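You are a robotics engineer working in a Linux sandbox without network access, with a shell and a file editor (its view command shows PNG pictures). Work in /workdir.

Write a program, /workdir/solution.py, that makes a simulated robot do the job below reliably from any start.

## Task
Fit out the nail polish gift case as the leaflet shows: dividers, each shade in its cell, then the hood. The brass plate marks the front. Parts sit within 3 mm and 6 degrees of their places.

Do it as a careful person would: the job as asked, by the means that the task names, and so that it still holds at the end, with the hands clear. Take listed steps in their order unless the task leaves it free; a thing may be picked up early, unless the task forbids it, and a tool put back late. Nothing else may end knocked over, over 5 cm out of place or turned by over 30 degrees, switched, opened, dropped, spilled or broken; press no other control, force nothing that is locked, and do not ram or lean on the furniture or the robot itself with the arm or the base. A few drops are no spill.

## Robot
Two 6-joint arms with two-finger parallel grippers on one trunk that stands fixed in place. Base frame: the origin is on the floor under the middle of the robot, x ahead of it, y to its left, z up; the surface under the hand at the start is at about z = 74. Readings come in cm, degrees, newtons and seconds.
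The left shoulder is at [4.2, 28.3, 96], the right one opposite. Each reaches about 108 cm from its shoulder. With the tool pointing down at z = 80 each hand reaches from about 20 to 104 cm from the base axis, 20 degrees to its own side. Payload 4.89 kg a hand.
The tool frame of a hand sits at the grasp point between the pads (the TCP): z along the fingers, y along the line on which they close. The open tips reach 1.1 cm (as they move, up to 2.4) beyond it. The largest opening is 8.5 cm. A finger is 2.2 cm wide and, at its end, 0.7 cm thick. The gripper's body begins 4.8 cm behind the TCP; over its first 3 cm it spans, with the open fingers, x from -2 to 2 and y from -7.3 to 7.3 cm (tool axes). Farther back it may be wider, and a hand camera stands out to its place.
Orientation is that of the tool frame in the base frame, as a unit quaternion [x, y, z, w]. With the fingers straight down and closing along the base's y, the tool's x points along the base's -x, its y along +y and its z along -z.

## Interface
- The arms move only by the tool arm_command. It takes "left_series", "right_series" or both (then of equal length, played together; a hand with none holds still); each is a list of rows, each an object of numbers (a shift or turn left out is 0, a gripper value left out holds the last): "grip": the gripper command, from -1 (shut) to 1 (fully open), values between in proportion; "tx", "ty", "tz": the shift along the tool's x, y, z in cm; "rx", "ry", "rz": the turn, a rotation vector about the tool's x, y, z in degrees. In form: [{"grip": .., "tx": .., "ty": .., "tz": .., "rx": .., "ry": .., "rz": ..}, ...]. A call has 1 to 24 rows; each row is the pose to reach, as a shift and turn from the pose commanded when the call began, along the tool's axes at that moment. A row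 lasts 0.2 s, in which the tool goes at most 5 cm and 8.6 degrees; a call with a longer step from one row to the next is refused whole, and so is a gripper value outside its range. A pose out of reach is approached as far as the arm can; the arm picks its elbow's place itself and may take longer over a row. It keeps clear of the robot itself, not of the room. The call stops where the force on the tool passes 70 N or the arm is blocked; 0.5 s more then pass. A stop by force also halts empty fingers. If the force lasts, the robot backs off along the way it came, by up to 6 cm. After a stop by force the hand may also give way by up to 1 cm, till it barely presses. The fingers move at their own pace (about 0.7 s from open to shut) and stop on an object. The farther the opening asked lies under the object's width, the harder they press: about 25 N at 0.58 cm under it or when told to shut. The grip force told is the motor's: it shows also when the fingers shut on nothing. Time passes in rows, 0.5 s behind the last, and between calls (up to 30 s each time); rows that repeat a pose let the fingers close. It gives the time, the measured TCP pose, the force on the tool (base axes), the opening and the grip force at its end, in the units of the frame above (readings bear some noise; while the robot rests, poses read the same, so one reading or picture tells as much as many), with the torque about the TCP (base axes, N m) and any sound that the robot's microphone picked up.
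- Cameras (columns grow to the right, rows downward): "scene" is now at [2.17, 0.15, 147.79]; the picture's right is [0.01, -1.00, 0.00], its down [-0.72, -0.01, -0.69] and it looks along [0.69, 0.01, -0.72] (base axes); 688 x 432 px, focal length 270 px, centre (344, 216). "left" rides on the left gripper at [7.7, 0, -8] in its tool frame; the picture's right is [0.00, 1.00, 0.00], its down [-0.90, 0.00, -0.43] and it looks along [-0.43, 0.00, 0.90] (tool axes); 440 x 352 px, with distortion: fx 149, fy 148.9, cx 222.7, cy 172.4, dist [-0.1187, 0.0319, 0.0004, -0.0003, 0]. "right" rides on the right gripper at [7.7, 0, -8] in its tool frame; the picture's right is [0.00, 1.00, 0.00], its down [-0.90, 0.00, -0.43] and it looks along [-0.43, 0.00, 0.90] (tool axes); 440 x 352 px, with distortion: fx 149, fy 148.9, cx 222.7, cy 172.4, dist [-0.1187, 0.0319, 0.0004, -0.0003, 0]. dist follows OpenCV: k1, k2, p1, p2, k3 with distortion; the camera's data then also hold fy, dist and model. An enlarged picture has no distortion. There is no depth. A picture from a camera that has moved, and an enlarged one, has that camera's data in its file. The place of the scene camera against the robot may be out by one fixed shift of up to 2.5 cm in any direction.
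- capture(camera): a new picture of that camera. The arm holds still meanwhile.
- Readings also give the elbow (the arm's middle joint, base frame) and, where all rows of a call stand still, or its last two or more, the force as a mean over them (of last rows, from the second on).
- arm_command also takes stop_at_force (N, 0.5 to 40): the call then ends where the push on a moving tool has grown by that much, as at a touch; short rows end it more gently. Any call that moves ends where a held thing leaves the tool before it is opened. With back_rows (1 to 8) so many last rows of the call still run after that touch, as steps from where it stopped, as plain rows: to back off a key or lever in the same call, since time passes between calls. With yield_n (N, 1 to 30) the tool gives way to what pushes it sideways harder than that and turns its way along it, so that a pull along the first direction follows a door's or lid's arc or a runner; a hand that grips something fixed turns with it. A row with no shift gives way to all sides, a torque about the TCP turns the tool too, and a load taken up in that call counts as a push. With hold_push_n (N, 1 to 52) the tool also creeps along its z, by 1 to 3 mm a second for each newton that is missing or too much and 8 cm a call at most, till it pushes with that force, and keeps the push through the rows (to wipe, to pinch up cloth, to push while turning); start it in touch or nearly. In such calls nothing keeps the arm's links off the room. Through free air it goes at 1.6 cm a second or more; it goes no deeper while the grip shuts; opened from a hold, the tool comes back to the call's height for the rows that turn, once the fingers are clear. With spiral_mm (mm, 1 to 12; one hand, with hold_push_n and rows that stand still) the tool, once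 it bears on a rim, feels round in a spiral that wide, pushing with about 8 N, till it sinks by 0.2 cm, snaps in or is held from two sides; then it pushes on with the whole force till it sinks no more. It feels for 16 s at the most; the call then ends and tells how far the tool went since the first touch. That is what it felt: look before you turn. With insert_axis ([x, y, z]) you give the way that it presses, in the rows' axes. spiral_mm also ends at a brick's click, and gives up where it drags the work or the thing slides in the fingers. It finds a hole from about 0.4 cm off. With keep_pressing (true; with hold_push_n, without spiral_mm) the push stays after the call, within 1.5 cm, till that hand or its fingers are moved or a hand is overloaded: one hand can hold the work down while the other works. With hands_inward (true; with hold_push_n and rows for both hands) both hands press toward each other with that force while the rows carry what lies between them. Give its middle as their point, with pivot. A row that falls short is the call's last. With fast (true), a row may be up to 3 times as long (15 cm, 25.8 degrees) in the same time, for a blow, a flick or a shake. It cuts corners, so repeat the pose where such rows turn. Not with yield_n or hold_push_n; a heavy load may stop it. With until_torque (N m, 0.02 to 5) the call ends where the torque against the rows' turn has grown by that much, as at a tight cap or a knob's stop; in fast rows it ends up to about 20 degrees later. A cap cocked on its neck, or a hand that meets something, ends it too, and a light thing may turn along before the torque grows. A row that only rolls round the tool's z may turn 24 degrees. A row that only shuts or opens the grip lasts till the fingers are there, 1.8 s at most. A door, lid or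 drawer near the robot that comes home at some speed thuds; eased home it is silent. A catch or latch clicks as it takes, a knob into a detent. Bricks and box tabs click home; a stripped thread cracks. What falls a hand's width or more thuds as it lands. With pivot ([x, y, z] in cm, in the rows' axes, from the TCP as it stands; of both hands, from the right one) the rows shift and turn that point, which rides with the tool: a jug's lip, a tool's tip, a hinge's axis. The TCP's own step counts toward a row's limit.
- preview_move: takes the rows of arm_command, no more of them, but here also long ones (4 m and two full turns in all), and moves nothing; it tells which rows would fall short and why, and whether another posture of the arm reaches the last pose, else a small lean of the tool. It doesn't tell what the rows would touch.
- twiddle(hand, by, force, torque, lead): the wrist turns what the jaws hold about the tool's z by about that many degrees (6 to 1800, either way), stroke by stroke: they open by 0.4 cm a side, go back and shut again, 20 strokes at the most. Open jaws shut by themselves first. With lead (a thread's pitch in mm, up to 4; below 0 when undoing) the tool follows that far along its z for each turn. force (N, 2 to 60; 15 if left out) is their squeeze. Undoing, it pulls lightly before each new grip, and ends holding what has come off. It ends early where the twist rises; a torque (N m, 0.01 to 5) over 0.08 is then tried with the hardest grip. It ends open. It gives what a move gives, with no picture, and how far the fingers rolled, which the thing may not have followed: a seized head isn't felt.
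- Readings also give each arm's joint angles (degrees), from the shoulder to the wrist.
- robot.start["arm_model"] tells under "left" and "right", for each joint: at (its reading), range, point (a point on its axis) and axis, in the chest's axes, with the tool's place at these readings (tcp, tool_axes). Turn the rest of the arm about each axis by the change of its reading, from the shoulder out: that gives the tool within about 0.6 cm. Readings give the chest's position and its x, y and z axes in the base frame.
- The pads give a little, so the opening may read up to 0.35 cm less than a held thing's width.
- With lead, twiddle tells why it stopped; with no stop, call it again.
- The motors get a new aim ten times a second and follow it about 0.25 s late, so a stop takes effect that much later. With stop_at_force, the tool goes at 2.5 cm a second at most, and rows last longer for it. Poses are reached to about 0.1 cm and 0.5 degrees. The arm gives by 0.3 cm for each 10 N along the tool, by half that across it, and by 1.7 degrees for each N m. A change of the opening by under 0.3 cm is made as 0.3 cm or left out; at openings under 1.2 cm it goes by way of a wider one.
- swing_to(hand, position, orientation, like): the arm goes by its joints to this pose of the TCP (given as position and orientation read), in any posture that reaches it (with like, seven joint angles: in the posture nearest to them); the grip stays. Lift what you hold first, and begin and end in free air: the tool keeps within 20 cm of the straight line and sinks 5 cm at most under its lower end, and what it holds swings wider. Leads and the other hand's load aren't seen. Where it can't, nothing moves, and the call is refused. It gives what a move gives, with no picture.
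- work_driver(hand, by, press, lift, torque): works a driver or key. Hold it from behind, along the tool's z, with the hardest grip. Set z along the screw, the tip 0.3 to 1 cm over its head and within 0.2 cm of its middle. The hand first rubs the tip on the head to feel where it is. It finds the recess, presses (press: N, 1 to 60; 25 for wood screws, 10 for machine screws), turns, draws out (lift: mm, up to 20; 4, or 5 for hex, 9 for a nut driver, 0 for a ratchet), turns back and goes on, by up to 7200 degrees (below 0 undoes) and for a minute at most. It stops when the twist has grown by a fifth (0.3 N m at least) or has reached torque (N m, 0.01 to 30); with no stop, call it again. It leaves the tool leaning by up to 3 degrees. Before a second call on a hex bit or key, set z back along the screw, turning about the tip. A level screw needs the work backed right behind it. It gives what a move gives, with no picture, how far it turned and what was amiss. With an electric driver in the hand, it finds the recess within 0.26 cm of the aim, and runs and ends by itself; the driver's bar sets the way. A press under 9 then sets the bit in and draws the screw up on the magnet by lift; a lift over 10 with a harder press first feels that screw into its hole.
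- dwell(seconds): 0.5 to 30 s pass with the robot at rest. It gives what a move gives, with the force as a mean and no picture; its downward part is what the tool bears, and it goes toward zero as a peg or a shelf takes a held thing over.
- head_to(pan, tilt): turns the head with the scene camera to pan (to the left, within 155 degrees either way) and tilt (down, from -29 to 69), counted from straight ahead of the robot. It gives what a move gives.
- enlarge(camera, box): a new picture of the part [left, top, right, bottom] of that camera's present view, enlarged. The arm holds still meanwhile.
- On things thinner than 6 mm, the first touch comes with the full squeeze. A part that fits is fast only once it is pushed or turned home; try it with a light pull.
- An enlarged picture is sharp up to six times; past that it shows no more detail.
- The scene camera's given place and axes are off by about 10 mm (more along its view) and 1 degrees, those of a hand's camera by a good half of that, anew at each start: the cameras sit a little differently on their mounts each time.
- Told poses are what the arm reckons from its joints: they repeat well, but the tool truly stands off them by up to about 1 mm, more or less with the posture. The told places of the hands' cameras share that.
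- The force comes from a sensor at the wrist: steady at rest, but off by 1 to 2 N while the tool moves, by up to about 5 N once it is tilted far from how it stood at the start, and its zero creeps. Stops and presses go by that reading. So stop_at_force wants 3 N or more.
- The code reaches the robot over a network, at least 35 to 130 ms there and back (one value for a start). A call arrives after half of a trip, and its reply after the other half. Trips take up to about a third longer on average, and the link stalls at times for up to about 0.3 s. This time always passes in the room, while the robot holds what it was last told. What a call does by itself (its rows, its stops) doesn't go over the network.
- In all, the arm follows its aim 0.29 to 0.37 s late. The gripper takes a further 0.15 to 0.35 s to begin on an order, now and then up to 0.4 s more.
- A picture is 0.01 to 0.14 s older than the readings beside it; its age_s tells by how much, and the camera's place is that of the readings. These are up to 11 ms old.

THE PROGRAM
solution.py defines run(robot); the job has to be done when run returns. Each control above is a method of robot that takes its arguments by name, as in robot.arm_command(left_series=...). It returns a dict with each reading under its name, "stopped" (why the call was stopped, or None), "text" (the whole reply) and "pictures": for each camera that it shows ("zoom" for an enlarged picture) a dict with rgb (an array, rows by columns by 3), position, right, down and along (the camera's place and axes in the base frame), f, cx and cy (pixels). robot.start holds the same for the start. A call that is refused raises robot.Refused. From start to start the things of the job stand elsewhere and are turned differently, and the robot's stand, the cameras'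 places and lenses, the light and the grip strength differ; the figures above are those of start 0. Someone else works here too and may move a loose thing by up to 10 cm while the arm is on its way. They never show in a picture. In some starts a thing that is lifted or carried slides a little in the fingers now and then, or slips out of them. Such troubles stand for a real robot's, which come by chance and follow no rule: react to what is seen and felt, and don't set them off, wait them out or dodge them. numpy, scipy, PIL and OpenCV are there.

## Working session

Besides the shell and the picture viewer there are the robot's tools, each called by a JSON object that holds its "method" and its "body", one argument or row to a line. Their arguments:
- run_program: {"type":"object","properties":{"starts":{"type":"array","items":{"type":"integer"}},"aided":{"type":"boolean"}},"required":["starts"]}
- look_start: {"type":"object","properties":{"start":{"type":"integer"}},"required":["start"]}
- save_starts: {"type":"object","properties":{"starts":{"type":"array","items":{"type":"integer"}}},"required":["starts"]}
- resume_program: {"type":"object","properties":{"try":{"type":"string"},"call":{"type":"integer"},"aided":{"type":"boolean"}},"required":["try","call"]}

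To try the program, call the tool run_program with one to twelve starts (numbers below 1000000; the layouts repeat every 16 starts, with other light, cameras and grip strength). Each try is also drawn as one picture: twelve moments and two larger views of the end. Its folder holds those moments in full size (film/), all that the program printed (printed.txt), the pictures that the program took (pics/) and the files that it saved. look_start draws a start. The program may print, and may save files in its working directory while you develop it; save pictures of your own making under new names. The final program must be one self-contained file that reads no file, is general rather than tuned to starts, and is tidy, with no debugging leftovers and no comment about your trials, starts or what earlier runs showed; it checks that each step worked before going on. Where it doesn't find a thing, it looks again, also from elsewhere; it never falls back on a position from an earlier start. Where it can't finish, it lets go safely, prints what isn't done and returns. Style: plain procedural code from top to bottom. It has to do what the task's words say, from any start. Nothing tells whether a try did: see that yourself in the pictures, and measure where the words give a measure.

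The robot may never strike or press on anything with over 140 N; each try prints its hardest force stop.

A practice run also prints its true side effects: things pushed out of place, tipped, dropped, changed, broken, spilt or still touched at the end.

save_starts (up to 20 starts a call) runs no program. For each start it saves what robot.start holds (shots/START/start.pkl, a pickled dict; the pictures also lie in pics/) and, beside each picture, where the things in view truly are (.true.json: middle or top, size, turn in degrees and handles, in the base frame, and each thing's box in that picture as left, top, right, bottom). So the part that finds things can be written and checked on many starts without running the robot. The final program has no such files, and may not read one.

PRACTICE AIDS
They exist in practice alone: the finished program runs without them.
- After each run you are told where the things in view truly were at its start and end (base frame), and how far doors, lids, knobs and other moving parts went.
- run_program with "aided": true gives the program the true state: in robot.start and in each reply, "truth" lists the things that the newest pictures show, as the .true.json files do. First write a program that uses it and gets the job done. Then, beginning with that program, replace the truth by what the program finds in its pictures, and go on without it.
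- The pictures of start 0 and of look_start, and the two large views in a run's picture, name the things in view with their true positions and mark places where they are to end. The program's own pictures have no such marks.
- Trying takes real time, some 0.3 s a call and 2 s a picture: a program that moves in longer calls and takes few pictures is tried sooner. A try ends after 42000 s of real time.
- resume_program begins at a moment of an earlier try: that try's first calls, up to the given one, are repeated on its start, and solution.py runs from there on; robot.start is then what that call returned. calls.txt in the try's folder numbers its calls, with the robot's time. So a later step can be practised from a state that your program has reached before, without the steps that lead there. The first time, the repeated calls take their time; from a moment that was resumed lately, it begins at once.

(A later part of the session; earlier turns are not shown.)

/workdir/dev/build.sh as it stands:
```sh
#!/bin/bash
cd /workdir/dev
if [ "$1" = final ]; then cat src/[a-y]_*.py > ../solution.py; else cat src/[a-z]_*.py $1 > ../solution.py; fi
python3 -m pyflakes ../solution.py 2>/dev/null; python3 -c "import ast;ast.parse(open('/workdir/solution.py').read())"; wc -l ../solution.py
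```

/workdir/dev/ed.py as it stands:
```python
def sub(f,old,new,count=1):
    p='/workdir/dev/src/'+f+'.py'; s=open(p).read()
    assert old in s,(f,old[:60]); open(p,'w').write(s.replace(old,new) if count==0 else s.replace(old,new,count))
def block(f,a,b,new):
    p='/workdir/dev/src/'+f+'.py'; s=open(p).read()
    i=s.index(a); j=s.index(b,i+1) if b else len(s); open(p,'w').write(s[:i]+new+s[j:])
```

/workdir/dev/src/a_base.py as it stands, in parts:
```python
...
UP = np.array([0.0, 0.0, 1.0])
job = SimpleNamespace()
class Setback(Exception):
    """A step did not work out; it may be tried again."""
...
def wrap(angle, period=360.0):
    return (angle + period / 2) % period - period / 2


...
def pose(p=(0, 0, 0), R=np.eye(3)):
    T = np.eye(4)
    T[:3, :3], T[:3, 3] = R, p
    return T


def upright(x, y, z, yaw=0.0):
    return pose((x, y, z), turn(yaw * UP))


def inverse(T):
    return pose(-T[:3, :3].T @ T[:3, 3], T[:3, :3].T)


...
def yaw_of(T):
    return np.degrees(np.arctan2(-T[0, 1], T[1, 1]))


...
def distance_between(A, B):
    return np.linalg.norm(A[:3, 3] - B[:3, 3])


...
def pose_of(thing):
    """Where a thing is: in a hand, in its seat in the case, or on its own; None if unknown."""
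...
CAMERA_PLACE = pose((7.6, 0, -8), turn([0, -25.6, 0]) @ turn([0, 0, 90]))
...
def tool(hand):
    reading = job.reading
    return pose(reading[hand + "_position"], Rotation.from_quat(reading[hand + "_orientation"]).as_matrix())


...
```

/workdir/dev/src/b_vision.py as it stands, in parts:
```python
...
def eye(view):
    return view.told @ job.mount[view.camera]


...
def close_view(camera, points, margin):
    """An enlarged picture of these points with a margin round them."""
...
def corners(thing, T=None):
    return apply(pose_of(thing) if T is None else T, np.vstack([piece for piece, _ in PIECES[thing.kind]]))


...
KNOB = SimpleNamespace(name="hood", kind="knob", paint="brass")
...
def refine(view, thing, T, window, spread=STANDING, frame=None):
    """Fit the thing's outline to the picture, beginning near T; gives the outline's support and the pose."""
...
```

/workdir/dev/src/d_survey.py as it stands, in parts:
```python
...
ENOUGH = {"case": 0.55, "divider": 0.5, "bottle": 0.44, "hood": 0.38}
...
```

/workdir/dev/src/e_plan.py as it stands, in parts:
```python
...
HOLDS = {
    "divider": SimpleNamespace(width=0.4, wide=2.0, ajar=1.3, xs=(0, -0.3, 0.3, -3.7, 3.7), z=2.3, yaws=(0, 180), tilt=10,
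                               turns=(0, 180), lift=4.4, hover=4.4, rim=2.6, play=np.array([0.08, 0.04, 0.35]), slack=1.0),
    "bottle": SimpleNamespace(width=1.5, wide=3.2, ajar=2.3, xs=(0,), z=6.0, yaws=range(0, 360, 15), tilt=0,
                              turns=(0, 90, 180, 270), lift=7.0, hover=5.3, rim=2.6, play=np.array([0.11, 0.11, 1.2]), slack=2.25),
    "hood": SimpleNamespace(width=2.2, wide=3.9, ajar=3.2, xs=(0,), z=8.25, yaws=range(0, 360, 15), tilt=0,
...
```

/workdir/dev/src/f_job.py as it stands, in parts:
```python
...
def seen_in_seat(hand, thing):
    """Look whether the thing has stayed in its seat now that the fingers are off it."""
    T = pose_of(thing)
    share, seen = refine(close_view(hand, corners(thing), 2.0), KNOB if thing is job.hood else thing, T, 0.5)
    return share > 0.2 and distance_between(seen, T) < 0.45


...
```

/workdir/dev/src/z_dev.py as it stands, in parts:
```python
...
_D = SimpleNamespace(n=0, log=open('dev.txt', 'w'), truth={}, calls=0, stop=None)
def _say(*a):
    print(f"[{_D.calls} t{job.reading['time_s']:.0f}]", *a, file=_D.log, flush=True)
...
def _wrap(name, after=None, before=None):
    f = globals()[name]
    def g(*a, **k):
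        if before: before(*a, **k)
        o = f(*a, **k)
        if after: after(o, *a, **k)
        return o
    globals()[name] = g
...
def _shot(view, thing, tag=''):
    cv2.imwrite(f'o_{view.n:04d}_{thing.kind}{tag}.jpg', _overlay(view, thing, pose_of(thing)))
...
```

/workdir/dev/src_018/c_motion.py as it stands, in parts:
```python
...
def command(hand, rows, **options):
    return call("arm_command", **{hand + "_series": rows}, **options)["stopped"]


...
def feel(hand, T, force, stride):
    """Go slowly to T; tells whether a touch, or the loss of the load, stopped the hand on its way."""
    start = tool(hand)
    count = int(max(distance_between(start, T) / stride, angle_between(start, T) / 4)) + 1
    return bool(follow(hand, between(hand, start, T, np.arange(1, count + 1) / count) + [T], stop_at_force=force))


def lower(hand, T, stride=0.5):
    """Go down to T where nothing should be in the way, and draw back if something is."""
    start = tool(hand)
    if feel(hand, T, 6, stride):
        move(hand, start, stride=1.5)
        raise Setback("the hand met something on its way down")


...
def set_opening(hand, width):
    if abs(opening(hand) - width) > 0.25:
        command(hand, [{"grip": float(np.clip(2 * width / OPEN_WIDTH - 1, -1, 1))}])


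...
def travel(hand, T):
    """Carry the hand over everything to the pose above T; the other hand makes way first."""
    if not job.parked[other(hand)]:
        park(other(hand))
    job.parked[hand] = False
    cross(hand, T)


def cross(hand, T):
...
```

```bash
cd /workdir && cat dev/src/f_job.py dev/src/z_dev.py
```

```text
# ------------------------------------------------------------------ taking a part

LOOK_BACK, LAST_LOOK = 6.0, 3.2
CASE_ON_TABLE = np.array([2, 2, 0.06, 0.1, 0.1, 20])


def holding(thing):
    return opening(thing.hand) > 0.2


def approach(thing):
    """Bring a hand over the thing and measure it from there; gives the plan for taking it."""
    plan = thing.plan = plan_pick(thing)
    for _ in range(4):
        if plan:
            hand = plan.hand
            set_opening(hand, plan.wide)
            travel(hand, backed(plan.take, LOOK_BACK))
        else:
            hand = "left" if thing.T[1, 3] > 0 else "right"
            hover_over(hand, thing.T[:3, 3])
        if not sight(hand, thing):
            thing.not_at.append(thing.T)
            thing.T = None
            raise Setback("it is not where it was")
        plan = thing.plan = plan_pick(thing)
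        if not plan:
            raise Setback("no hand can take it from where it is")
        look = aloft(hand, backed(plan.take, LOOK_BACK))
        if plan.hand == hand and distance_between(tool(hand), look) < 2.5 and angle_between(tool(hand), look) < 20:
            set_opening(hand, plan.wide)
            return plan
    raise Setback("no grip suits it")


def case_in_place(hand):
    """Measure the case from where the hand is; gives the picture, or None if the case has moved."""
    before = job.case.T
    view = sight(hand, job.case, CASE_ON_TABLE)
    if not view:
        locate(job.case)
    return view if distance_between(job.case.T, before) < 1 and angle_between(job.case.T, before) < 5 else None


def close_on(hand, thing, width, wide, leeway=0.3):
    """Shut the fingers on the thing that stands between them, which centres it; gives the grip."""
    grip = inverse(pose_of(thing)) @ tool(hand)
    command(hand, [{"grip": -1.0}])
    if not -0.2 - 0.06 * width < opening(hand) - width < leeway:
        set_opening(hand, wide)
        raise Setback("the fingers did not shut on it")
    pads = apply(grip, [0, 0, fingertip(opening(hand)) - PAD])
    if thing.kind == "divider" and width < 1:
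        return upright(0, -pads[1], 0) @ nudged(grip, pose(pads), [0, 0, 0, 0, 0, -wrap(yaw_of(grip), 180)])
    return pose((middle_of(thing) - pads) @ grip[:3, 1] * grip[:3, 1]) @ grip


def slide_clear(thing, plan):
    hand = plan.hand
    if plan.press:
        failed = not feel(hand, raised(plan.take, -1.0), 3, 0.2)
        shares = np.clip(np.arange(-0.3, np.linalg.norm(plan.stroke) + 0.9, 0.3) / np.linalg.norm(plan.stroke), 0, 1)
        failed = failed or follow(hand, between(hand, tool(hand), pose(plan.stroke) @ tool(hand), shares), hold_push_n=4)
    else:
        lower(hand, plan.take, 0.3)
        failed = feel(hand, pose(plan.stroke) @ plan.take, 4, 0.3)
    move(hand, pose(0.6 * UP - 0.4 * unit(plan.stroke)) @ tool(hand))
    if failed:
        raise Setback("it cannot be slid clear")
    thing.T = pose(plan.shift) @ thing.T


def pick(thing):
    """Lift a part; one that has fallen where the fingers have no room is only slid clear."""
    plan = approach(thing)
    hand = plan.hand
    if thing is job.hood and distance_between(plan.put @ inverse(plan.grip), job.case.T @ thing.home) < 1:
        # The hood's glass will veil the case, so the case is measured now, from where the hand will be.
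        travel(hand, raised(plan.put, HOLDS["hood"].hover))
        if not case_in_place(hand):
            raise Setback("the case has moved")
        travel(hand, backed(plan.take, LOOK_BACK))
    lower(hand, backed(plan.take, LAST_LOOK))
    before = thing.T
    if not sight(hand, thing) or distance_between(thing.T, before) > 0.6 or angle_between(thing.T, before) > 25:
        raise Setback("it has moved")
    if thing.kind == "divider" and not thing.failed:
        align_rack(thing)
    if plan.stroke is not None:
        slide_clear(thing, plan)
        return
    take = plan.take if fallen(before) else thing.T @ plan.grip
    move(hand, backed(take, LAST_LOOK - 0.3))
    if fallen(before):
        # The tips feel for the table, then leave room for how much further they reach when shut.
        further = fingertip(plan.width) - fingertip(plan.wide)
        feel(hand, backed(take, -0.55 - further), 4, 0.2)
        move(hand, backed(tool(hand), further + 0.05))
    else:
        lower(hand, take, 0.4)
    thing.hand, thing.grip, thing.lying = hand, close_on(hand, thing, plan.width, plan.wide), fallen(before)
    move(hand, raised(tool(hand), 1.0), raised(tool(hand), HOLDS[thing.kind].lift), stride=1.5)


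def hand_over(thing):
    """Pass a thing that is held as it lay to the other hand, which takes it by its top, if the hands can meet."""
    giver, taker, hold = thing.hand, other(thing.hand), HOLDS[thing.kind]
    wide = opening(giver) + 1.4
    place = meeting(giver, thing, thing.grip, wide)
    if not place:
        return
    T, grip = place
    travel(giver, T @ thing.grip)
    set_opening(taker, PASSING_WIDTH)
    job.parked[taker] = False
    cross(taker, backed(T @ grip, 8))
    if not holding(thing):
        raise Setback("it has slipped out of the fingers")
    lower(taker, pose_of(thing) @ grip, 0.4)
    try:
        thing.hand, thing.grip, thing.lying = taker, close_on(taker, thing, hold.width, PASSING_WIDTH, 1.0), False
        set_opening(giver, wide)
    finally:
        move(other(thing.hand), backed(tool(other(thing.hand)), 8), stride=1.5)


# ------------------------------------------------------------------ placing a part

# Shifts, in units of the play, with which a part that meets the rim of its seat is tried again.
PECKS = ((0, 0), (0, 1), (0, -1), (1, 0), (-1, 0), (0, 0), (1, 1), (-1, -1), (1, -1), (-1, 1))


def let_go(thing):
    hand, hold, thing.T = thing.hand, HOLDS[thing.kind], pose_of(thing)
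    set_opening(hand, opening(hand) + hold.ajar - hold.width)
    thing.hand, thing.lying = None, False
    cross(hand, tool(hand))


def set_down(thing):
    """Put the held thing on a bare place of the table, or else back where it was taken."""
    hand, stance = thing.hand, np.eye(4)
    if thing.lying:
        stance = pose(-np.r_[apply(thing.T, middle_of(thing))[:2], corners(thing, thing.T)[:, 2].min()]) @ thing.T
    goals = (choose_turn(thing, spot, stance) for spot in free_spots(thing))
    goal = next((goal for goal in goals if goal is not None), thing.T)
    job.blocked.append(goal)
    travel(hand, goal @ thing.grip)
    lower(hand, raised(goal @ thing.grip, HOLDS[thing.kind].lift))
    if not feel(hand, raised(goal @ thing.grip, -1.5), 5, 0.25) or not holding(thing):
        raise Setback("it did not come down on the table")
    if (pose_of(thing) - goal)[2, 3] > HOLDS[thing.kind].slack + 0.8:
        raise Setback("something is in the way where it was to stand")
    job.blocked.pop()
    let_go(thing)
    thing.T = goal


def shades_show(view):
    """Whether the bottles' caps show their shades where they should; this works through the hood."""
    bottles = [part for part in job.parts if part.kind == "bottle" and part.paint != "white"]
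    colours = sample(view.rgb, project(view, np.array([apply(pose_of(part), 7.46 * UP) for part in bottles]))[0])
    hues = cv2.cvtColor(colours[None], cv2.COLOR_RGB2HSV)[0, :, 0]
    return np.sum(np.abs(wrap(hues - [PAINTS[part.paint][0] for part in bottles])) < 22) >= 5


def measure_divider(thing, view):
    """Learn how a held divider lies across the fingers; how far it reaches out is known from taking it."""
    T = view.tool @ inverse(thing.grip)
    share, seen = refine(view, thing, T, 0.25, [0.1, 0.03, 1e-3, 1e-3, 1e-3, 0.15], T)
    off = inverse(T) @ seen
    if share > ENOUGH["divider"] and abs(off[1, 3]) < 0.12:
        thing.grip = inverse(upright(0, off[1, 3], 0, yaw_of(off))) @ thing.grip


def measure_hood(view):
    """Learn how far the hood has turned about its round knob in the fingers."""
    T = view.tool @ inverse(job.hood.grip)
    share, seen = best_fit(refine(view, job.hood, T @ upright(0, 0, 0, yaw), 0.4, [0.04, 0.04, 0.1, 0.2, 0.2, 4], T)
                           for yaw in (0, -5, 5))
    if share > 0.45:
        job.hood.grip = upright(0, 0, 0, -yaw_of(inverse(T) @ seen)) @ job.hood.grip


def check_below(thing):
    """Make sure that the thing is still in the fingers, and the case still under it."""
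    if not holding(thing):
        raise Setback("it has slipped out of the fingers")
    if thing is job.hood:
        view = close_view(thing.hand, corners(job.case), 4.0)
        if not shades_show(view):
            set_down(thing)
            raise Setback("the case has moved")
        measure_hood(view)
        return
    view = case_in_place(thing.hand)
    if not view:
        raise Setback("the case has moved")
    if thing.kind == "divider":
        measure_divider(thing, view)


def press_home(thing, seat):
    """Line the thing up over its seat and lower it by touch; tells whether it has come to rest in it."""
    hand, hold = thing.hand, HOLDS[thing.kind]
    aim = job.case.T @ seat @ upright(*(hold.play[:2] * PECKS[thing.misses % len(PECKS)]), hold.hover)
    settle(hand, aim @ thing.grip, inverse(thing.grip), 0.45 * hold.play)
    touched = (feel(hand, raised(tool(hand), hold.rim - 0.4 - hold.hover), 5, 0.1)
               or feel(hand, raised(tool(hand), -hold.rim - 0.4), 6, 0.2))
    short = (inverse(job.case.T @ seat) @ pose_of(thing))[2, 3]
    if touched and holding(thing) and -0.4 < short < hold.slack:
        return True
    move(hand, raised(tool(hand), hold.hover - short), stride=1.0)
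    return False


def seen_in_seat(hand, thing):
    """Look whether the thing has stayed in its seat now that the fingers are off it."""
    T = pose_of(thing)
    share, seen = refine(close_view(hand, corners(thing), 2.0), KNOB if thing is job.hood else thing, T, 0.5)
    return share > 0.2 and distance_between(seen, T) < 0.45


def insert(thing):
    """Put the held part into its seat; if this grip cannot bring it there, set it down to be taken anew."""
    hand, hold = thing.hand, HOLDS[thing.kind]
    goal = choose_turn(thing, job.case.T @ thing.home)
    if goal is None:
        set_down(thing)
        return
    seat = inverse(job.case.T) @ goal
    travel(hand, goal @ thing.grip)
    check_below(thing)
    for height in sorted({hold.lift, hold.hover}, reverse=True):
        lower(hand, raised(job.case.T @ seat @ thing.grip, height))
    for _ in range(5):
        check_below(thing)
        if press_home(thing, seat):
            let_go(thing)
            thing.seat = seat
            if not seen_in_seat(hand, thing):
                thing.seat = None
                raise Setback("it does not show in its seat")
            return
        thing.misses += 1
    set_down(thing)
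    raise Setback("it does not go into its seat")


# ------------------------------------------------------------------ the job

def leaflet_steps():
    """The leaflet's steps, each with the parts that go in during it."""
    return [
        [add_thing(side + " pink divider", "divider", "rose", upright(0, y, CASE_FLOOR))
         for side, y in (("back", GROOVE), ("front", -GROOVE))],
        [add_thing(side + " cream divider", "divider", "cream", upright(x, 0, CASE_FLOOR, 90))
         for side, x in (("left", -GROOVE), ("right", GROOVE))],
        [add_thing(SHADES[row][column] + " polish", "bottle", SHADES[row][column], upright(CELL * (column - 1), CELL * (1 - row), CASE_FLOOR))
         for row in range(3) for column in (2, 1, 0)],
        [add_thing("hood", "hood", "brass", upright(0, 0, CASE_LEDGE))],
    ]


def prepare(robot):
    start = robot.start
    job.robot, job.reading, job.things, job.skins = robot, dict(start), {}, {}
    job.table, job.heights, job.blocked = 74.0, {}, []
    job.shoulder = {hand: np.add(start["chest position"], start["arm_model"][hand]["point"][0]) for hand in HANDS}
    job.parked = dict.fromkeys(HANDS, False)
    job.mount = {camera: np.eye(4) for camera in (*HANDS, "scene")}
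    job.lens = {hand: lens(start["pictures"][hand], hand) for hand in HANDS}
    job.case = add_thing("case", "case", "wood")
    job.leaflet = add_thing("leaflet", "leaflet", "paper")
    job.rack = add_thing("rack", "rack", None)
    job.steps = leaflet_steps()
    job.parts = [part for step in job.steps for part in step]
    job.hood = job.things["hood"]
    call("head_to", pan=-4, tilt=44)
    job.lens["scene"] = lens(call("capture", camera="scene")["pictures"]["scene"], "scene")


def attempt(what, step, *arguments):
    """Try a step once; tells whether it worked, and notes a part that has left the fingers."""
    try:
        step(*arguments)
        return True
    except Setback as setback:
        print(f"{what}: {setback}")
    for part in job.parts:
        if part.hand and not holding(part):
            part.hand, part.lying, part.astray = None, False, True
    return False


def persist(what, tries, step, *arguments):
    return any(attempt(what, step, *arguments) for _ in range(tries))


def advance(thing):
    """Take a part one stage nearer to its seat."""
    if thing.hand and thing.lying:
        hand_over(thing)
        set_down(thing)
    elif thing.hand:
        insert(thing)
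    elif thing.T is None:
        locate(thing)
    else:
        pick(thing)


def fit_part(thing):
    """Work on a part until it is in its seat or has given trouble several times, and leave the hands free."""
    setbacks = 0
    for _ in range(16):
        if thing.seat is not None or setbacks == 4:
            break
        if not attempt(thing.name, advance, thing):
            setbacks += 1
            thing.failed += [thing.plan] if thing.plan else []
            thing.plan = None
            if setbacks == 2 and not thing.hand:
                attempt("looking round", look_round)
    for _ in range(4):
        if thing.hand:
            attempt(thing.name, set_down, thing)


def do_step(parts):
    """Fit the parts of one step; one that gives trouble is tried again after the others. Tells whether all are in."""
    for part in parts * 3:
        fit_part(part)
        if part.hand:
            return False
    return all(part.seat is not None for part in parts)


def run(robot):
    prepare(robot)
    if persist("looking over the table", 4, get_bearings):
        for parts in job.steps:
            if not do_step(parts):
                break
    for hand in HANDS:
        if not job.parked[hand]:
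            persist("drawing back", 3, park, hand)
    left = [part.name for part in job.parts if part.seat is None]
    print("Not done: " + ", ".join(left) if left else "The gift case is fitted out.")


# ---- DEV TAIL
import pickle, time, traceback
np.set_printoptions(suppress=True, precision=2, linewidth=170)
_D = SimpleNamespace(n=0, log=open('dev.txt', 'w'), truth={}, calls=0, stop=None)
def _say(*a):
    print(f"[{_D.calls} t{job.reading['time_s']:.0f}]", *a, file=_D.log, flush=True)
def _p(T):
    return 'None' if T is None else f"{T[:3,3]} yaw {yaw_of(T):.2f} tilt {np.degrees(np.arccos(min(1,abs(T[2,2])))):.2f}"
class _R:
    def __init__(s, r): s.r = r; s.start = r.start; s.Refused = r.Refused
    def __getattr__(s, k):
        def f(**kw):
            o = getattr(s.r, k)(**kw); _D.calls += 1
            if o.get('stopped'): _say('   STOP', k, o['stopped'][:100], [o.get(h + '_wrist_force') for h in HANDS if h + '_series' in kw])
            for l in o.get('text', '').split('\n'):
                if any(w in l for w in ('sound', 'heard', 'thud', 'click', 'spiral', 'short')) and 'truth' not in l: _say('   TEXT', l[:150])
            if o.get('truth') and k in ('enlarge', 'capture'):
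                _D.now = list(o['truth']); job.reading.update(o)
                held = [x for x in job.things.values() if x.hand]; ts = list(o['truth'])
                for x in held:
                    mine = [t for t in ts if x.kind in t['name'] and (x.kind != 'bottle' or x.paint in t['name'])]
                    mid = np.array([0, 0, {'divider': 1.5, 'bottle': 3.73, 'hood': 4.4}[x.kind]]); P = pose_of(x)
                    if mine:
                        t = min(mine, key=lambda t: np.linalg.norm(apply(P, mid) - t['centre'])); ts.remove(t)
                        _D.held = t['centre'] - apply(P, mid)
                        _say('   TRUE held', t['name'], 'true-est', _D.held, 'dyaw', round(wrap(t['yaw'] - yaw_of(P), 90), 1), 'tilt', t['tilt'])
                for t in ts:
                    c = np.array(t['centre']); prev = _D.truth.setdefault(t['name'], [])
                    if prev and min(np.linalg.norm(c - q) for q in prev) > 0.15: _say('   TRUE moved', t['name'], c, t['yaw'], t['tilt'], 'from', prev[-1])
                    if not prev or min(np.linalg.norm(c - q) for q in prev) > 0.15: prev.append(c)
            return o
        return f
def _rel(o, thing):
    t = [t for t in getattr(_D, 'now', []) if t['name'] == 'gift case']
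    if t and thing.hand and hasattr(_D, 'held'):
        e = _D.held - (np.array(t[0]['centre']) - apply(job.case.T, [0, 0, 1.6]))
        _say('  REL', thing.kind, thing.hand, 'tool-frame', *np.round(turn(-yaw_of(tool(thing.hand)) * UP) @ e, 3), 'tilt', round(np.degrees(np.arcsin(tool(thing.hand)[2, 0]))))
def _overlay(view, thing, T):
    im = np.clip(view.rgb[:, :, ::-1] * 150, 0, 255).astype(np.uint8).copy()
    m = edge_marks(view, thing, T, 0.08)
    for p in project(view, apply(T, outline(view, thing, T)[0]))[0]: cv2.circle(im, tuple(np.round(p * 16).astype(int)), 12, (255, 255, 0), -1, cv2.LINE_AA, 4)
    for p in (m.pixels if m else []): cv2.circle(im, tuple(np.round(p * 16).astype(int)), 12, (0, 0, 255), -1, cv2.LINE_AA, 4)
    return im
def _wrap(name, after=None, before=None):
    f = globals()[name]
    def g(*a, **k):
        if before: before(*a, **k)
        o = f(*a, **k)
        if after: after(o, *a, **k)
        return o
    globals()[name] = g
def _state(tag):
    d = {k: v for k, v in vars(job).items() if k not in ('robot', 'skins', 'reading')}
    d['reading'] = {k: v for k, v in job.reading.items() if k != 'pictures'}
    d['truth'] = getattr(_D, 'now', None)
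    pickle.dump(d, open(f'state_{_D.calls:04d}_{tag}.pkl', 'wb'))
def _mv(view, picture, camera):
    view.n = _D.calls
    pickle.dump((picture, camera), open(f'view_{_D.calls:04d}.pkl', 'wb')); _state('v')
def _ref(o, view, thing, T, window, *a, **k):
    if (window != 0.7 or o[0] > 0.5) and not fallen(T): _say('     refine', getattr(thing, 'name', thing.kind), f'v{view.n} w{window} share {o[0]:.2f}', _p(o[1]), 'shift', (o[1] - T)[:3, 3], round(wrap(yaw_of(o[1]) - yaw_of(T)), 2))
    _D.view = view
def _shot(view, thing, tag=''):
    cv2.imwrite(f'o_{view.n:04d}_{thing.kind}{tag}.jpg', _overlay(view, thing, pose_of(thing)))
_wrap('make_view', _mv); _wrap('refine', _ref)
_wrap('best_spot', lambda o, view, thing, stance, *a: (view.camera != 'scene' or o[0] > 0.15) and _say('     scan', stance, thing.paint, f'v{view.n} {o[0]:.2f}', _p(o[1])))
_wrap('sight', lambda o, hand, thing, *a: (_say('  sight', hand, thing.name, bool(o), _p(thing.T)), o and _shot(o, thing)))
_wrap('measure_divider', lambda o, thing, view: (_say('  grip foot in tool', inverse(thing.grip)[:3, 3], 'w', view.width), _shot(view, thing, '_held')))
_wrap('adjust_mount', lambda o, cam, *a: _say('MOUNT', cam, job.mount[cam][:3, 3], rotvec(job.mount[cam][:3, :3]), np.array(o), 'case', _p(job.case.T)))
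_wrap('align_rack', lambda o, *a: _say('  rack', _p(job.rack.T)))
_wrap('look_round', lambda o, *a: _say('ROUND', '; '.join(f"{t.name} {t.T[:2,3].round(1)}" for t in job.parts if t.T is not None and t.seat is None)))
_wrap('survey', lambda o, *a: _say('SURVEY', '; '.join(f"{t.name} {None if t.T is None else t.T[:2,3].round(1)}" for t in job.parts + [job.rack])))
_wrap('turn_to_front', lambda o, *a: _say('FRONT', _p(job.case.T)))
_wrap('plan_pick', lambda o, thing, *a: o and _say('  plan', thing.name, o.hand, _p(o.take), 'cost', round(o.cost, 2), 'w', round(o.width, 2), 'stroke', o.stroke))
_wrap('feel', lambda o, hand, T, *a: o and _say('  touch', round(distance_between(T, tool(hand)), 2), job.reading[hand + '_wrist_force'], _p(tool(hand))))
_wrap('settle', lambda o, hand, T, foot, play: _say('  settled', (inverse(T @ foot) @ tool(hand) @ foot)[:3, 3], round(yaw_of(inverse(T @ foot) @ tool(hand) @ foot), 2)))
_wrap('fit_fallen', lambda o, view, thing, T: _say('     fallen', f'v{view.n} {o[0]:.2f}', apply(o[1], middle_of(thing)), o[1][2, :3]))
_wrap('hand_over', lambda o, thing: _say('PASSED', thing.name, _p(pose_of(thing)), [job.reading[h + '_wrist_force'] for h in HANDS]))
_wrap('close_on', lambda o, hand, thing, *a: _say('  closed', opening(hand), job.reading[hand + '_gripper_force'], job.reading[hand + '_wrist_force']))
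_wrap('check_below', _rel)
_wrap('shades_show', lambda o, view: _say('  shades', o))
_wrap('press_home', lambda o, thing, seat: _say('HOME' if o else 'MISS', thing.name, (inverse(job.case.T @ seat) @ pose_of(thing))[:3, 3]))
_wrap('seen_in_seat', lambda o, hand, thing: (_say('SEAT', thing.name, o), _shot(_D.view, thing, '_seat')))
_wrap('set_down', lambda o, thing: _say('DOWN', thing.name, _p(thing.T)))
_wrap('advance', None, lambda thing, *a: (_state('part'), _say('BEGIN', thing.name, thing.hand)))
_print = print
def print(*a, **k):
    _print(*a, **k)
    if 'file' not in k: _say('PRINT', *a)
_run = run
def run(robot):
    try: _run(_R(robot))
    except Exception: print(traceback.format_exc()[-700:])
```

```bash
cd /workdir && cat dev/summ.sh dev/ed.py dev/t_base.py dev/x_drop.py dev/x_bot.py; cat dev/t.py; ls runs
```

```text
#!/bin/bash
for d in /workdir/runs/$1_start*; do echo "== $(basename $d) $(tail -1 $d/dev.txt | cut -c1-60)"; grep -E "PRINT|MISS|DOWN|STOP.*(force|block)|TRUE moved" $d/dev.txt | grep -v "fitted out" | grep -vE "STOP.*(touch|grown|as was asked)" | grep -v "TRUE moved" | cut -c1-170 | head -${2:-20}; done
def sub(f,old,new,count=1):
    p='/workdir/dev/src/'+f+'.py'; s=open(p).read()
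    assert old in s,(f,old[:60]); open(p,'w').write(s.replace(old,new) if count==0 else s.replace(old,new,count))
def block(f,a,b,new):
    p='/workdir/dev/src/'+f+'.py'; s=open(p).read()
    i=s.index(a); j=s.index(b,i+1) if b else len(s); open(p,'w').write(s[:i]+new+s[j:])
import sys,pickle,time
sys.path.insert(0,'/workdir/dev')
from mont import mont
import glob
src=''.join(open(f).read() for f in sorted(glob.glob('/workdir/dev/src/[a-y]_*.py')))
exec(compile(src,'sol','exec'))
np.set_printoptions(suppress=True,linewidth=170,precision=2)
def overlay(view,items,s=1.5,hand=False):
    im=np.clip(view.rgb[:,:,::-1]*150,0,255).astype(np.uint8); im=cv2.resize(im,None,fx=s,fy=s,interpolation=cv2.INTER_CUBIC)
    def dot(p,c):
        if abs(p).max()<5000: cv2.circle(im,tuple(np.round(((p+.5)*s-.5)*16).astype(int)),14,c,-1,cv2.LINE_AA,4)
    for th,T in items:
        m=edge_marks(view,th,T,0.1)
        for p in project(view,apply(T,outline(view,th,T)[0]))[0]: dot(p,(255,255,0))
        if m:
            for p in m.pixels: dot(p,(0,0,255))
    if hand:
        for b in hand_solids(view.width)[:-2]:
            uv=project(view,apply(view.tool,b[:3]+grid(*[np.linspace(-1,1,5)]*3)*b[3:6]))[0]
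            h=cv2.convexHull(np.clip(uv*s,-3000,3000).astype(np.int32)); cv2.polylines(im,[h],True,(0,255,0),1)
    return im
def load(run,n):
    d=f'/workdir/runs/{run}/'
    vars(job).update(pickle.load(open(d+f'state_{n:04d}_v.pkl','rb'))); job.skins={}
    return make_view(*pickle.load(open(d+f'view_{n:04d}.pkl','rb')))
def raw(run,n):
    return pickle.load(open(f'/workdir/runs/{run}/view_{n:04d}.pkl','rb'))[0]['rgb'][:,:,::-1].copy()

# ---- DEV INJECTION: drop parts on purpose
_rng = None
_done = set()
_pick0 = pick
def pick(thing):
    global _rng
    _pick0(thing)
    if _rng is None: _rng = np.random.default_rng(int(abs(job.case.T[0, 3]) * 1000))
    if not thing.hand or thing.name in _done or thing.lying or not _WANT(thing): return
    _done.add(thing.name); h = thing.hand; P = pose_of(thing)
    if thing.kind == 'divider':
        x = [_rng.uniform(-1, 1), _rng.choice([-1, 1]) * _rng.uniform(0.3, 1.2), 0, _rng.uniform(-12, 12), 0, _rng.uniform(-6, 6)]
    elif thing.kind == 'bottle':
        a = _rng.uniform(0, 6.28); x = [0, 0, -3, 32 * np.cos(a), 32 * np.sin(a), 0]
    else:
        x = _HOOD
    _say('INJECT', thing.name, np.array(x))
    try: move(h, nudged(tool(h), P, x), stride=1.5)
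    except Setback: pass
    command(h, [{'grip': 0.0}]); call('dwell', seconds=1.0); move(h, raised(tool(h), 4)); command(h, [{'grip': -1.0}])
_WANT = lambda t: t.kind == 'divider' or t.paint in ('yellow', 'red', 'white')
_steps0 = leaflet_steps
def leaflet_steps():
    s = _steps0(); return s
_do0 = do_step
def do_step(parts):
    if parts[0].kind == 'bottle': _do0([p for p in parts if _WANT(p)]); return False
    return _do0(parts)

# ---- DEV INJECTION: drop parts on purpose
_rng = None
_done = set()
_pick0 = pick
def pick(thing):
    global _rng
    _pick0(thing)
    if _rng is None: _rng = np.random.default_rng(int(abs(job.case.T[0, 3]) * 1000))
    if not thing.hand or thing.name in _done or thing.lying or not _WANT(thing): return
    _done.add(thing.name); h = thing.hand; P = pose_of(thing)
    if thing.kind == 'divider':
        x = [_rng.uniform(-1, 1), _rng.choice([-1, 1]) * _rng.uniform(0.3, 1.2), 0, _rng.uniform(-12, 12), 0, _rng.uniform(-6, 6)]
    elif thing.kind == 'bottle':
        a = _rng.uniform(0, 6.28); x = [0, 0, -3, 32 * np.cos(a), 32 * np.sin(a), 0]
    else:
        x = _HOOD
    _say('INJECT', thing.name, np.array(x))
    try: move(h, nudged(tool(h), P, x), stride=1.5)
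    except Setback: pass
    command(h, [{'grip': 0.0}]); call('dwell', seconds=1.0); move(h, raised(tool(h), 4)); command(h, [{'grip': -1.0}])
_WANT = lambda t: t.kind == 'bottle'
_do0 = do_step
def do_step(parts):
    if parts[0].kind == 'bottle':
        far = sorted(parts, key=lambda p: -p.T[0, 3])[:5]
        _do0(far); return False
    return True
from t_base import *
from multiprocessing import Pool
import os
rows=pickle.load(open('held.pkl','rb'))
def f(r):
    run,n,c,dz,dy=r
    if run.startswith('02'): return []
    v=load(run,n); out=[]
    if not getattr(job,'truth',None): return []
    for th in job.parts:
        if th.kind!='bottle' or th.seat is None: continue
        t=[t for t in job.truth if t['name'].startswith(th.paint+' polish')]
        if not t: continue
        T=pose_of(th); cam=apply(inverse(T),eye(v)[:3,3])
        off=np.hypot(*cam[:2])
        if off>7 or not in_picture(v,project(v,corners(th))[0]).all(): continue
        k=np.random.default_rng(n).uniform(-5,5)
        s,S=refine(v,th,T@upright(0,0,0,k),0.35,[0.12,0.12,0.03,0.05,0.05,6],T)
        out.append((run,n,th.paint,off,cam[2],s,wrap(yaw_of(S)-t[0]['yaw'],90),wrap(t[0]['yaw']-yaw_of(T),90)))
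    return out
with Pool(2) as P: R=sum(P.map(f,rows),[])
pickle.dump(R,open('seat_fit.pkl','wb'))
a=np.array([r[3:] for r in R])
for lo,hi in ((0,1.5),(1.5,3),(3,4.5),(4.5,7)):
    k=(a[:,0]>=lo)&(a[:,0]<hi)
    if k.any(): print(lo,hi,k.sum(),'err',np.percentile(abs(a[k,3]),[50,80,90,95,99,100]),'share',np.percentile(a[k,2],[0,10,50]),'h',np.median(a[k,1]))
for r in R:
    if r[3]<3 and abs(r[6])>1.8: print(r[:3],np.array(r[3:]))
002_start0
003_start0
004_start0
005_start10
005_start13
005_start2
005_start5
005_start8
005_start9
006_start0
007_start0
008_start0
009_start0
009_start1
009_start2
009_start3
010_start4
010_start5
010_start6
010_start7
010_start8
010_start9
011_start10
011_start12
011_start13
011_start5
011_start8
012_start16
012_start17
012_start18
012_start27
012_start30
012_start31
013_start19
013_start20
013_start21
013_start22
013_start23
013_start24
013_start25
013_start26
013_start28
013_start29
013_start32
013_start33
014_start19
014_start28
014_start29
015_start19
016_start19
017_start19
018_start19
018_start21
018_start24
019_start21
019_start24
020_start24
020_start26
021_start23
021_start28
```

```bash
cd /workdir/dev && cp -r src src_021 && cat > e.py <<'EOF'
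from ed import *
block('f_job','def seen_in_seat','def insert','''def seen_in_seat(hand, thing):
    """Look whether the thing has stayed in its seat now that the fingers are off it; gives how far it is turned."""
    T = pose_of(thing)
    if thing.kind == "bottle":
        # Only from straight above are all its sides equally sharp.
        camera = tool(hand) @ CAMERA_PLACE @ job.mount[hand]
        cross(hand, pose((T - camera)[:3, 3] * (1 - UP)) @ tool(hand))
    view = close_view(hand, corners(thing), 2.0)
    share, seen = refine(view, KNOB if thing is job.hood else thing, T, 0.5)
    if share < 0.2 or distance_between(seen, T) > 0.45:
        thing.seat = None
        raise Setback("it does not show in its seat")
    plumb = np.linalg.norm((eye(view) - T)[:2, 3]) < 2
    return yaw_of(inverse(T) @ seen) if plumb and share > ENOUGH[thing.kind] else 0.0


def straighten(hand, bottle, twist):
    """Take a seated bottle by its cap again and undo the twist that it got in the fingers."""
    twisted = pose_of(bottle) @ upright(0, 0, 0, twist) @ bottle.grip
    travel(hand, twisted)
    lower(hand, twisted, 0.4)
    command(hand, [{"grip": -1.0}])
    feel(hand, pose_of(bottle) @ bottle.grip, 6, 0.2)
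    set_opening(hand, HOLDS["bottle"].ajar)
    cross(hand, tool(hand))


''')
sub('f_job','''            if not seen_in_seat(hand, thing):
                thing.seat = None
                raise Setback("it does not show in its seat")
            return
''','''            for _ in range(2):
                twist = seen_in_seat(hand, thing)
                if thing.kind != "bottle" or abs(twist) < 3.2:
                    break
                straighten(hand, thing, twist)
            return
''')
sub('z_dev',"""_wrap('seen_in_seat', lambda o, hand, thing: (_say('SEAT', thing.name, o), _shot(_D.view, thing, '_seat')))""",
"""def _tw(thing):
    t = [t for t in getattr(_D, 'now', []) if thing.kind == 'bottle' and t['name'].startswith(thing.paint + ' polish')]
    return round(wrap(t[0]['yaw'] - yaw_of(pose_of(thing)), 90), 2) if t else None
_wrap('seen_in_seat', lambda o, hand, thing: (_say('SEAT', thing.name, round(o, 2), 'true', _tw(thing)), _shot(_D.view, thing, '_seat')))
_wrap('straighten', lambda o, hand, thing, twist: _say('PRINT straightened', thing.name, twist))""")
EOF
python3 e.py && cat > x_twist.py <<'EOF'

# ---- DEV INJECTION: twist bottles on purpose
_ph0 = press_home
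def press_home(thing, seat):
    if thing.kind == 'bottle' and thing.paint in ('red', 'blue', 'white', 'green') and thing.misses == 0:
        seat = seat @ upright(0, 0, 0, 4.5 if thing.paint in ('red', 'white') else -4.5)
    return _ph0(thing, seat)
EOF
./build.sh x_twist.py
```

```text
1875 ../solution.py
```

{"method": "run_program", "body": {
  "starts": [28],
  "aided": true
}}

```text
start 28: the program ran to its end; ended at 710 s after 387 calls; force stops 0; side effects: none; picture: runs/022_start28/film.png
truly, at the start (base frame, cm): gift case middle [68.8, -13.0, 75.6], turned -42.0 degrees; pink divider middle [80.5, -32.0, 76.1], turned -90.0 degrees; pink divider middle [84.5, -32.0, 76.1], turned -90.0 degrees; cream divider middle [88.5, -32.0, 76.1], turned -90.0 degrees; cream divider middle [92.5, -32.0, 76.1], turned -90.0 degrees; red polish bottle middle [96.4, -9.1, 77.7], turned 115.0 degrees; orange polish bottle middle [80.2, 13.8, 77.7], turned -121.0 degrees; yellow polish bottle middle [96.9, -18.5, 77.7], turned -113.0 degrees; pink polish bottle middle [91.0, 9.5, 77.7], turned 158.0 degrees; white polish bottle middle [87.5, -3.4, 77.7], turned -24.0 degrees; green polish bottle middle [73.9, -28.5, 77.7], turned 25.0 degrees; purple polish bottle middle [103.6, 2.4, 77.7], turned 99.0 degrees; blue polish bottle middle [83.6, -21.5, 77.7], turned -102.0 degrees; teal polish bottle middle [85.3, 19.5, 77.7], turned -100.0 degrees; clear hood middle [85.7, -49.4, 78.4], turned -52.0 degrees
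truly, at the end (base frame, cm): gift case middle [68.9, -12.9, 75.6], turned -42.0 degrees; pink divider middle [67.7, -14.2, 76.1], turned -42.0 degrees; pink divider middle [70.1, -11.5, 76.1], turned -42.0 degrees; cream divider middle [70.2, -14.1, 76.1], turned -132.0 degrees; cream divider middle [67.5, -11.6, 76.1], turned -132.0 degrees; red polish bottle middle [68.6, -7.7, 78.3], turned 138.0 degrees; orange polish bottle middle [71.3, -10.3, 78.3], turned -132.0 degrees; yellow polish bottle middle [74.0, -12.6, 78.3], turned -42.0 degrees; pink polish bottle middle [66.2, -10.5, 78.3], turned 137.0 degrees; white polish bottle middle [68.8, -12.9, 78.3], turned -42.0 degrees; green polish bottle middle [71.6, -15.2, 78.3], turned 46.0 degrees; purple polish bottle middle [63.7, -13.2, 78.3], turned 138.0 degrees; blue polish bottle middle [66.5, -15.5, 78.3], turned -135.0 degrees; teal polish bottle middle [69.1, -18.0, 78.3], turned -132.0 degrees; clear hood middle [68.9, -12.9, 80.6], turned -42.0 degrees
yellow polish: the right hand was stopped: stopped in row 7 (right hand): the held thing left the tool; the commanded pose is now the measured one
The gift case is fitted out.
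```

```bash
cd /workdir && grep -E "SEAT|PRINT|MISS" runs/022_start28/dev.txt | cut -c1-150
```

```text
[70 t133] SEAT back pink divider 0.0 true None
[92 t171] SEAT front pink divider 0.0 true None
[114 t209] SEAT left cream divider 0.0 true None
[133 t244] SEAT right cream divider 0.0 true None
[142 t257] PRINT yellow polish: the right hand was stopped: stopped in row 7 (right hand): the held thing left the tool; the commanded pose is now the
[163 t293] SEAT yellow polish -0.23 true -0.44
[186 t337] SEAT orange polish -0.28 true -0.21
[211 t384] SEAT red polish -0.56 true -0.46
[234 t423] SEAT green polish -1.87 true -2.39
[257 t462] SEAT white polish 4.7 true 4.58
[263 t472] PRINT straightened white polish 4.701622821575641
[265 t473] SEAT white polish -0.78 true -1.42
[289 t518] SEAT pink polish -0.72 true -1.27
[310 t556] SEAT teal polish 0.53 true -0.18
[334 t601] SEAT blue polish -3.15 true -3.33
[359 t653] SEAT purple polish -0.29 true -0.25
[386 t705] SEAT hood 0.0 true None
[387 t710] PRINT The gift case is fitted out.
```

```bash
cd /workdir/dev && sed -i 's/abs(twist) < 3.2/abs(twist) < 3/' src/f_job.py && ./build.sh && df -h /workdir | tail -1 && du -sh ../runs
```

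```text
1868 ../solution.py
/dev/vda        252G  5.3G   76G   7% /
3.8G	../runs
```

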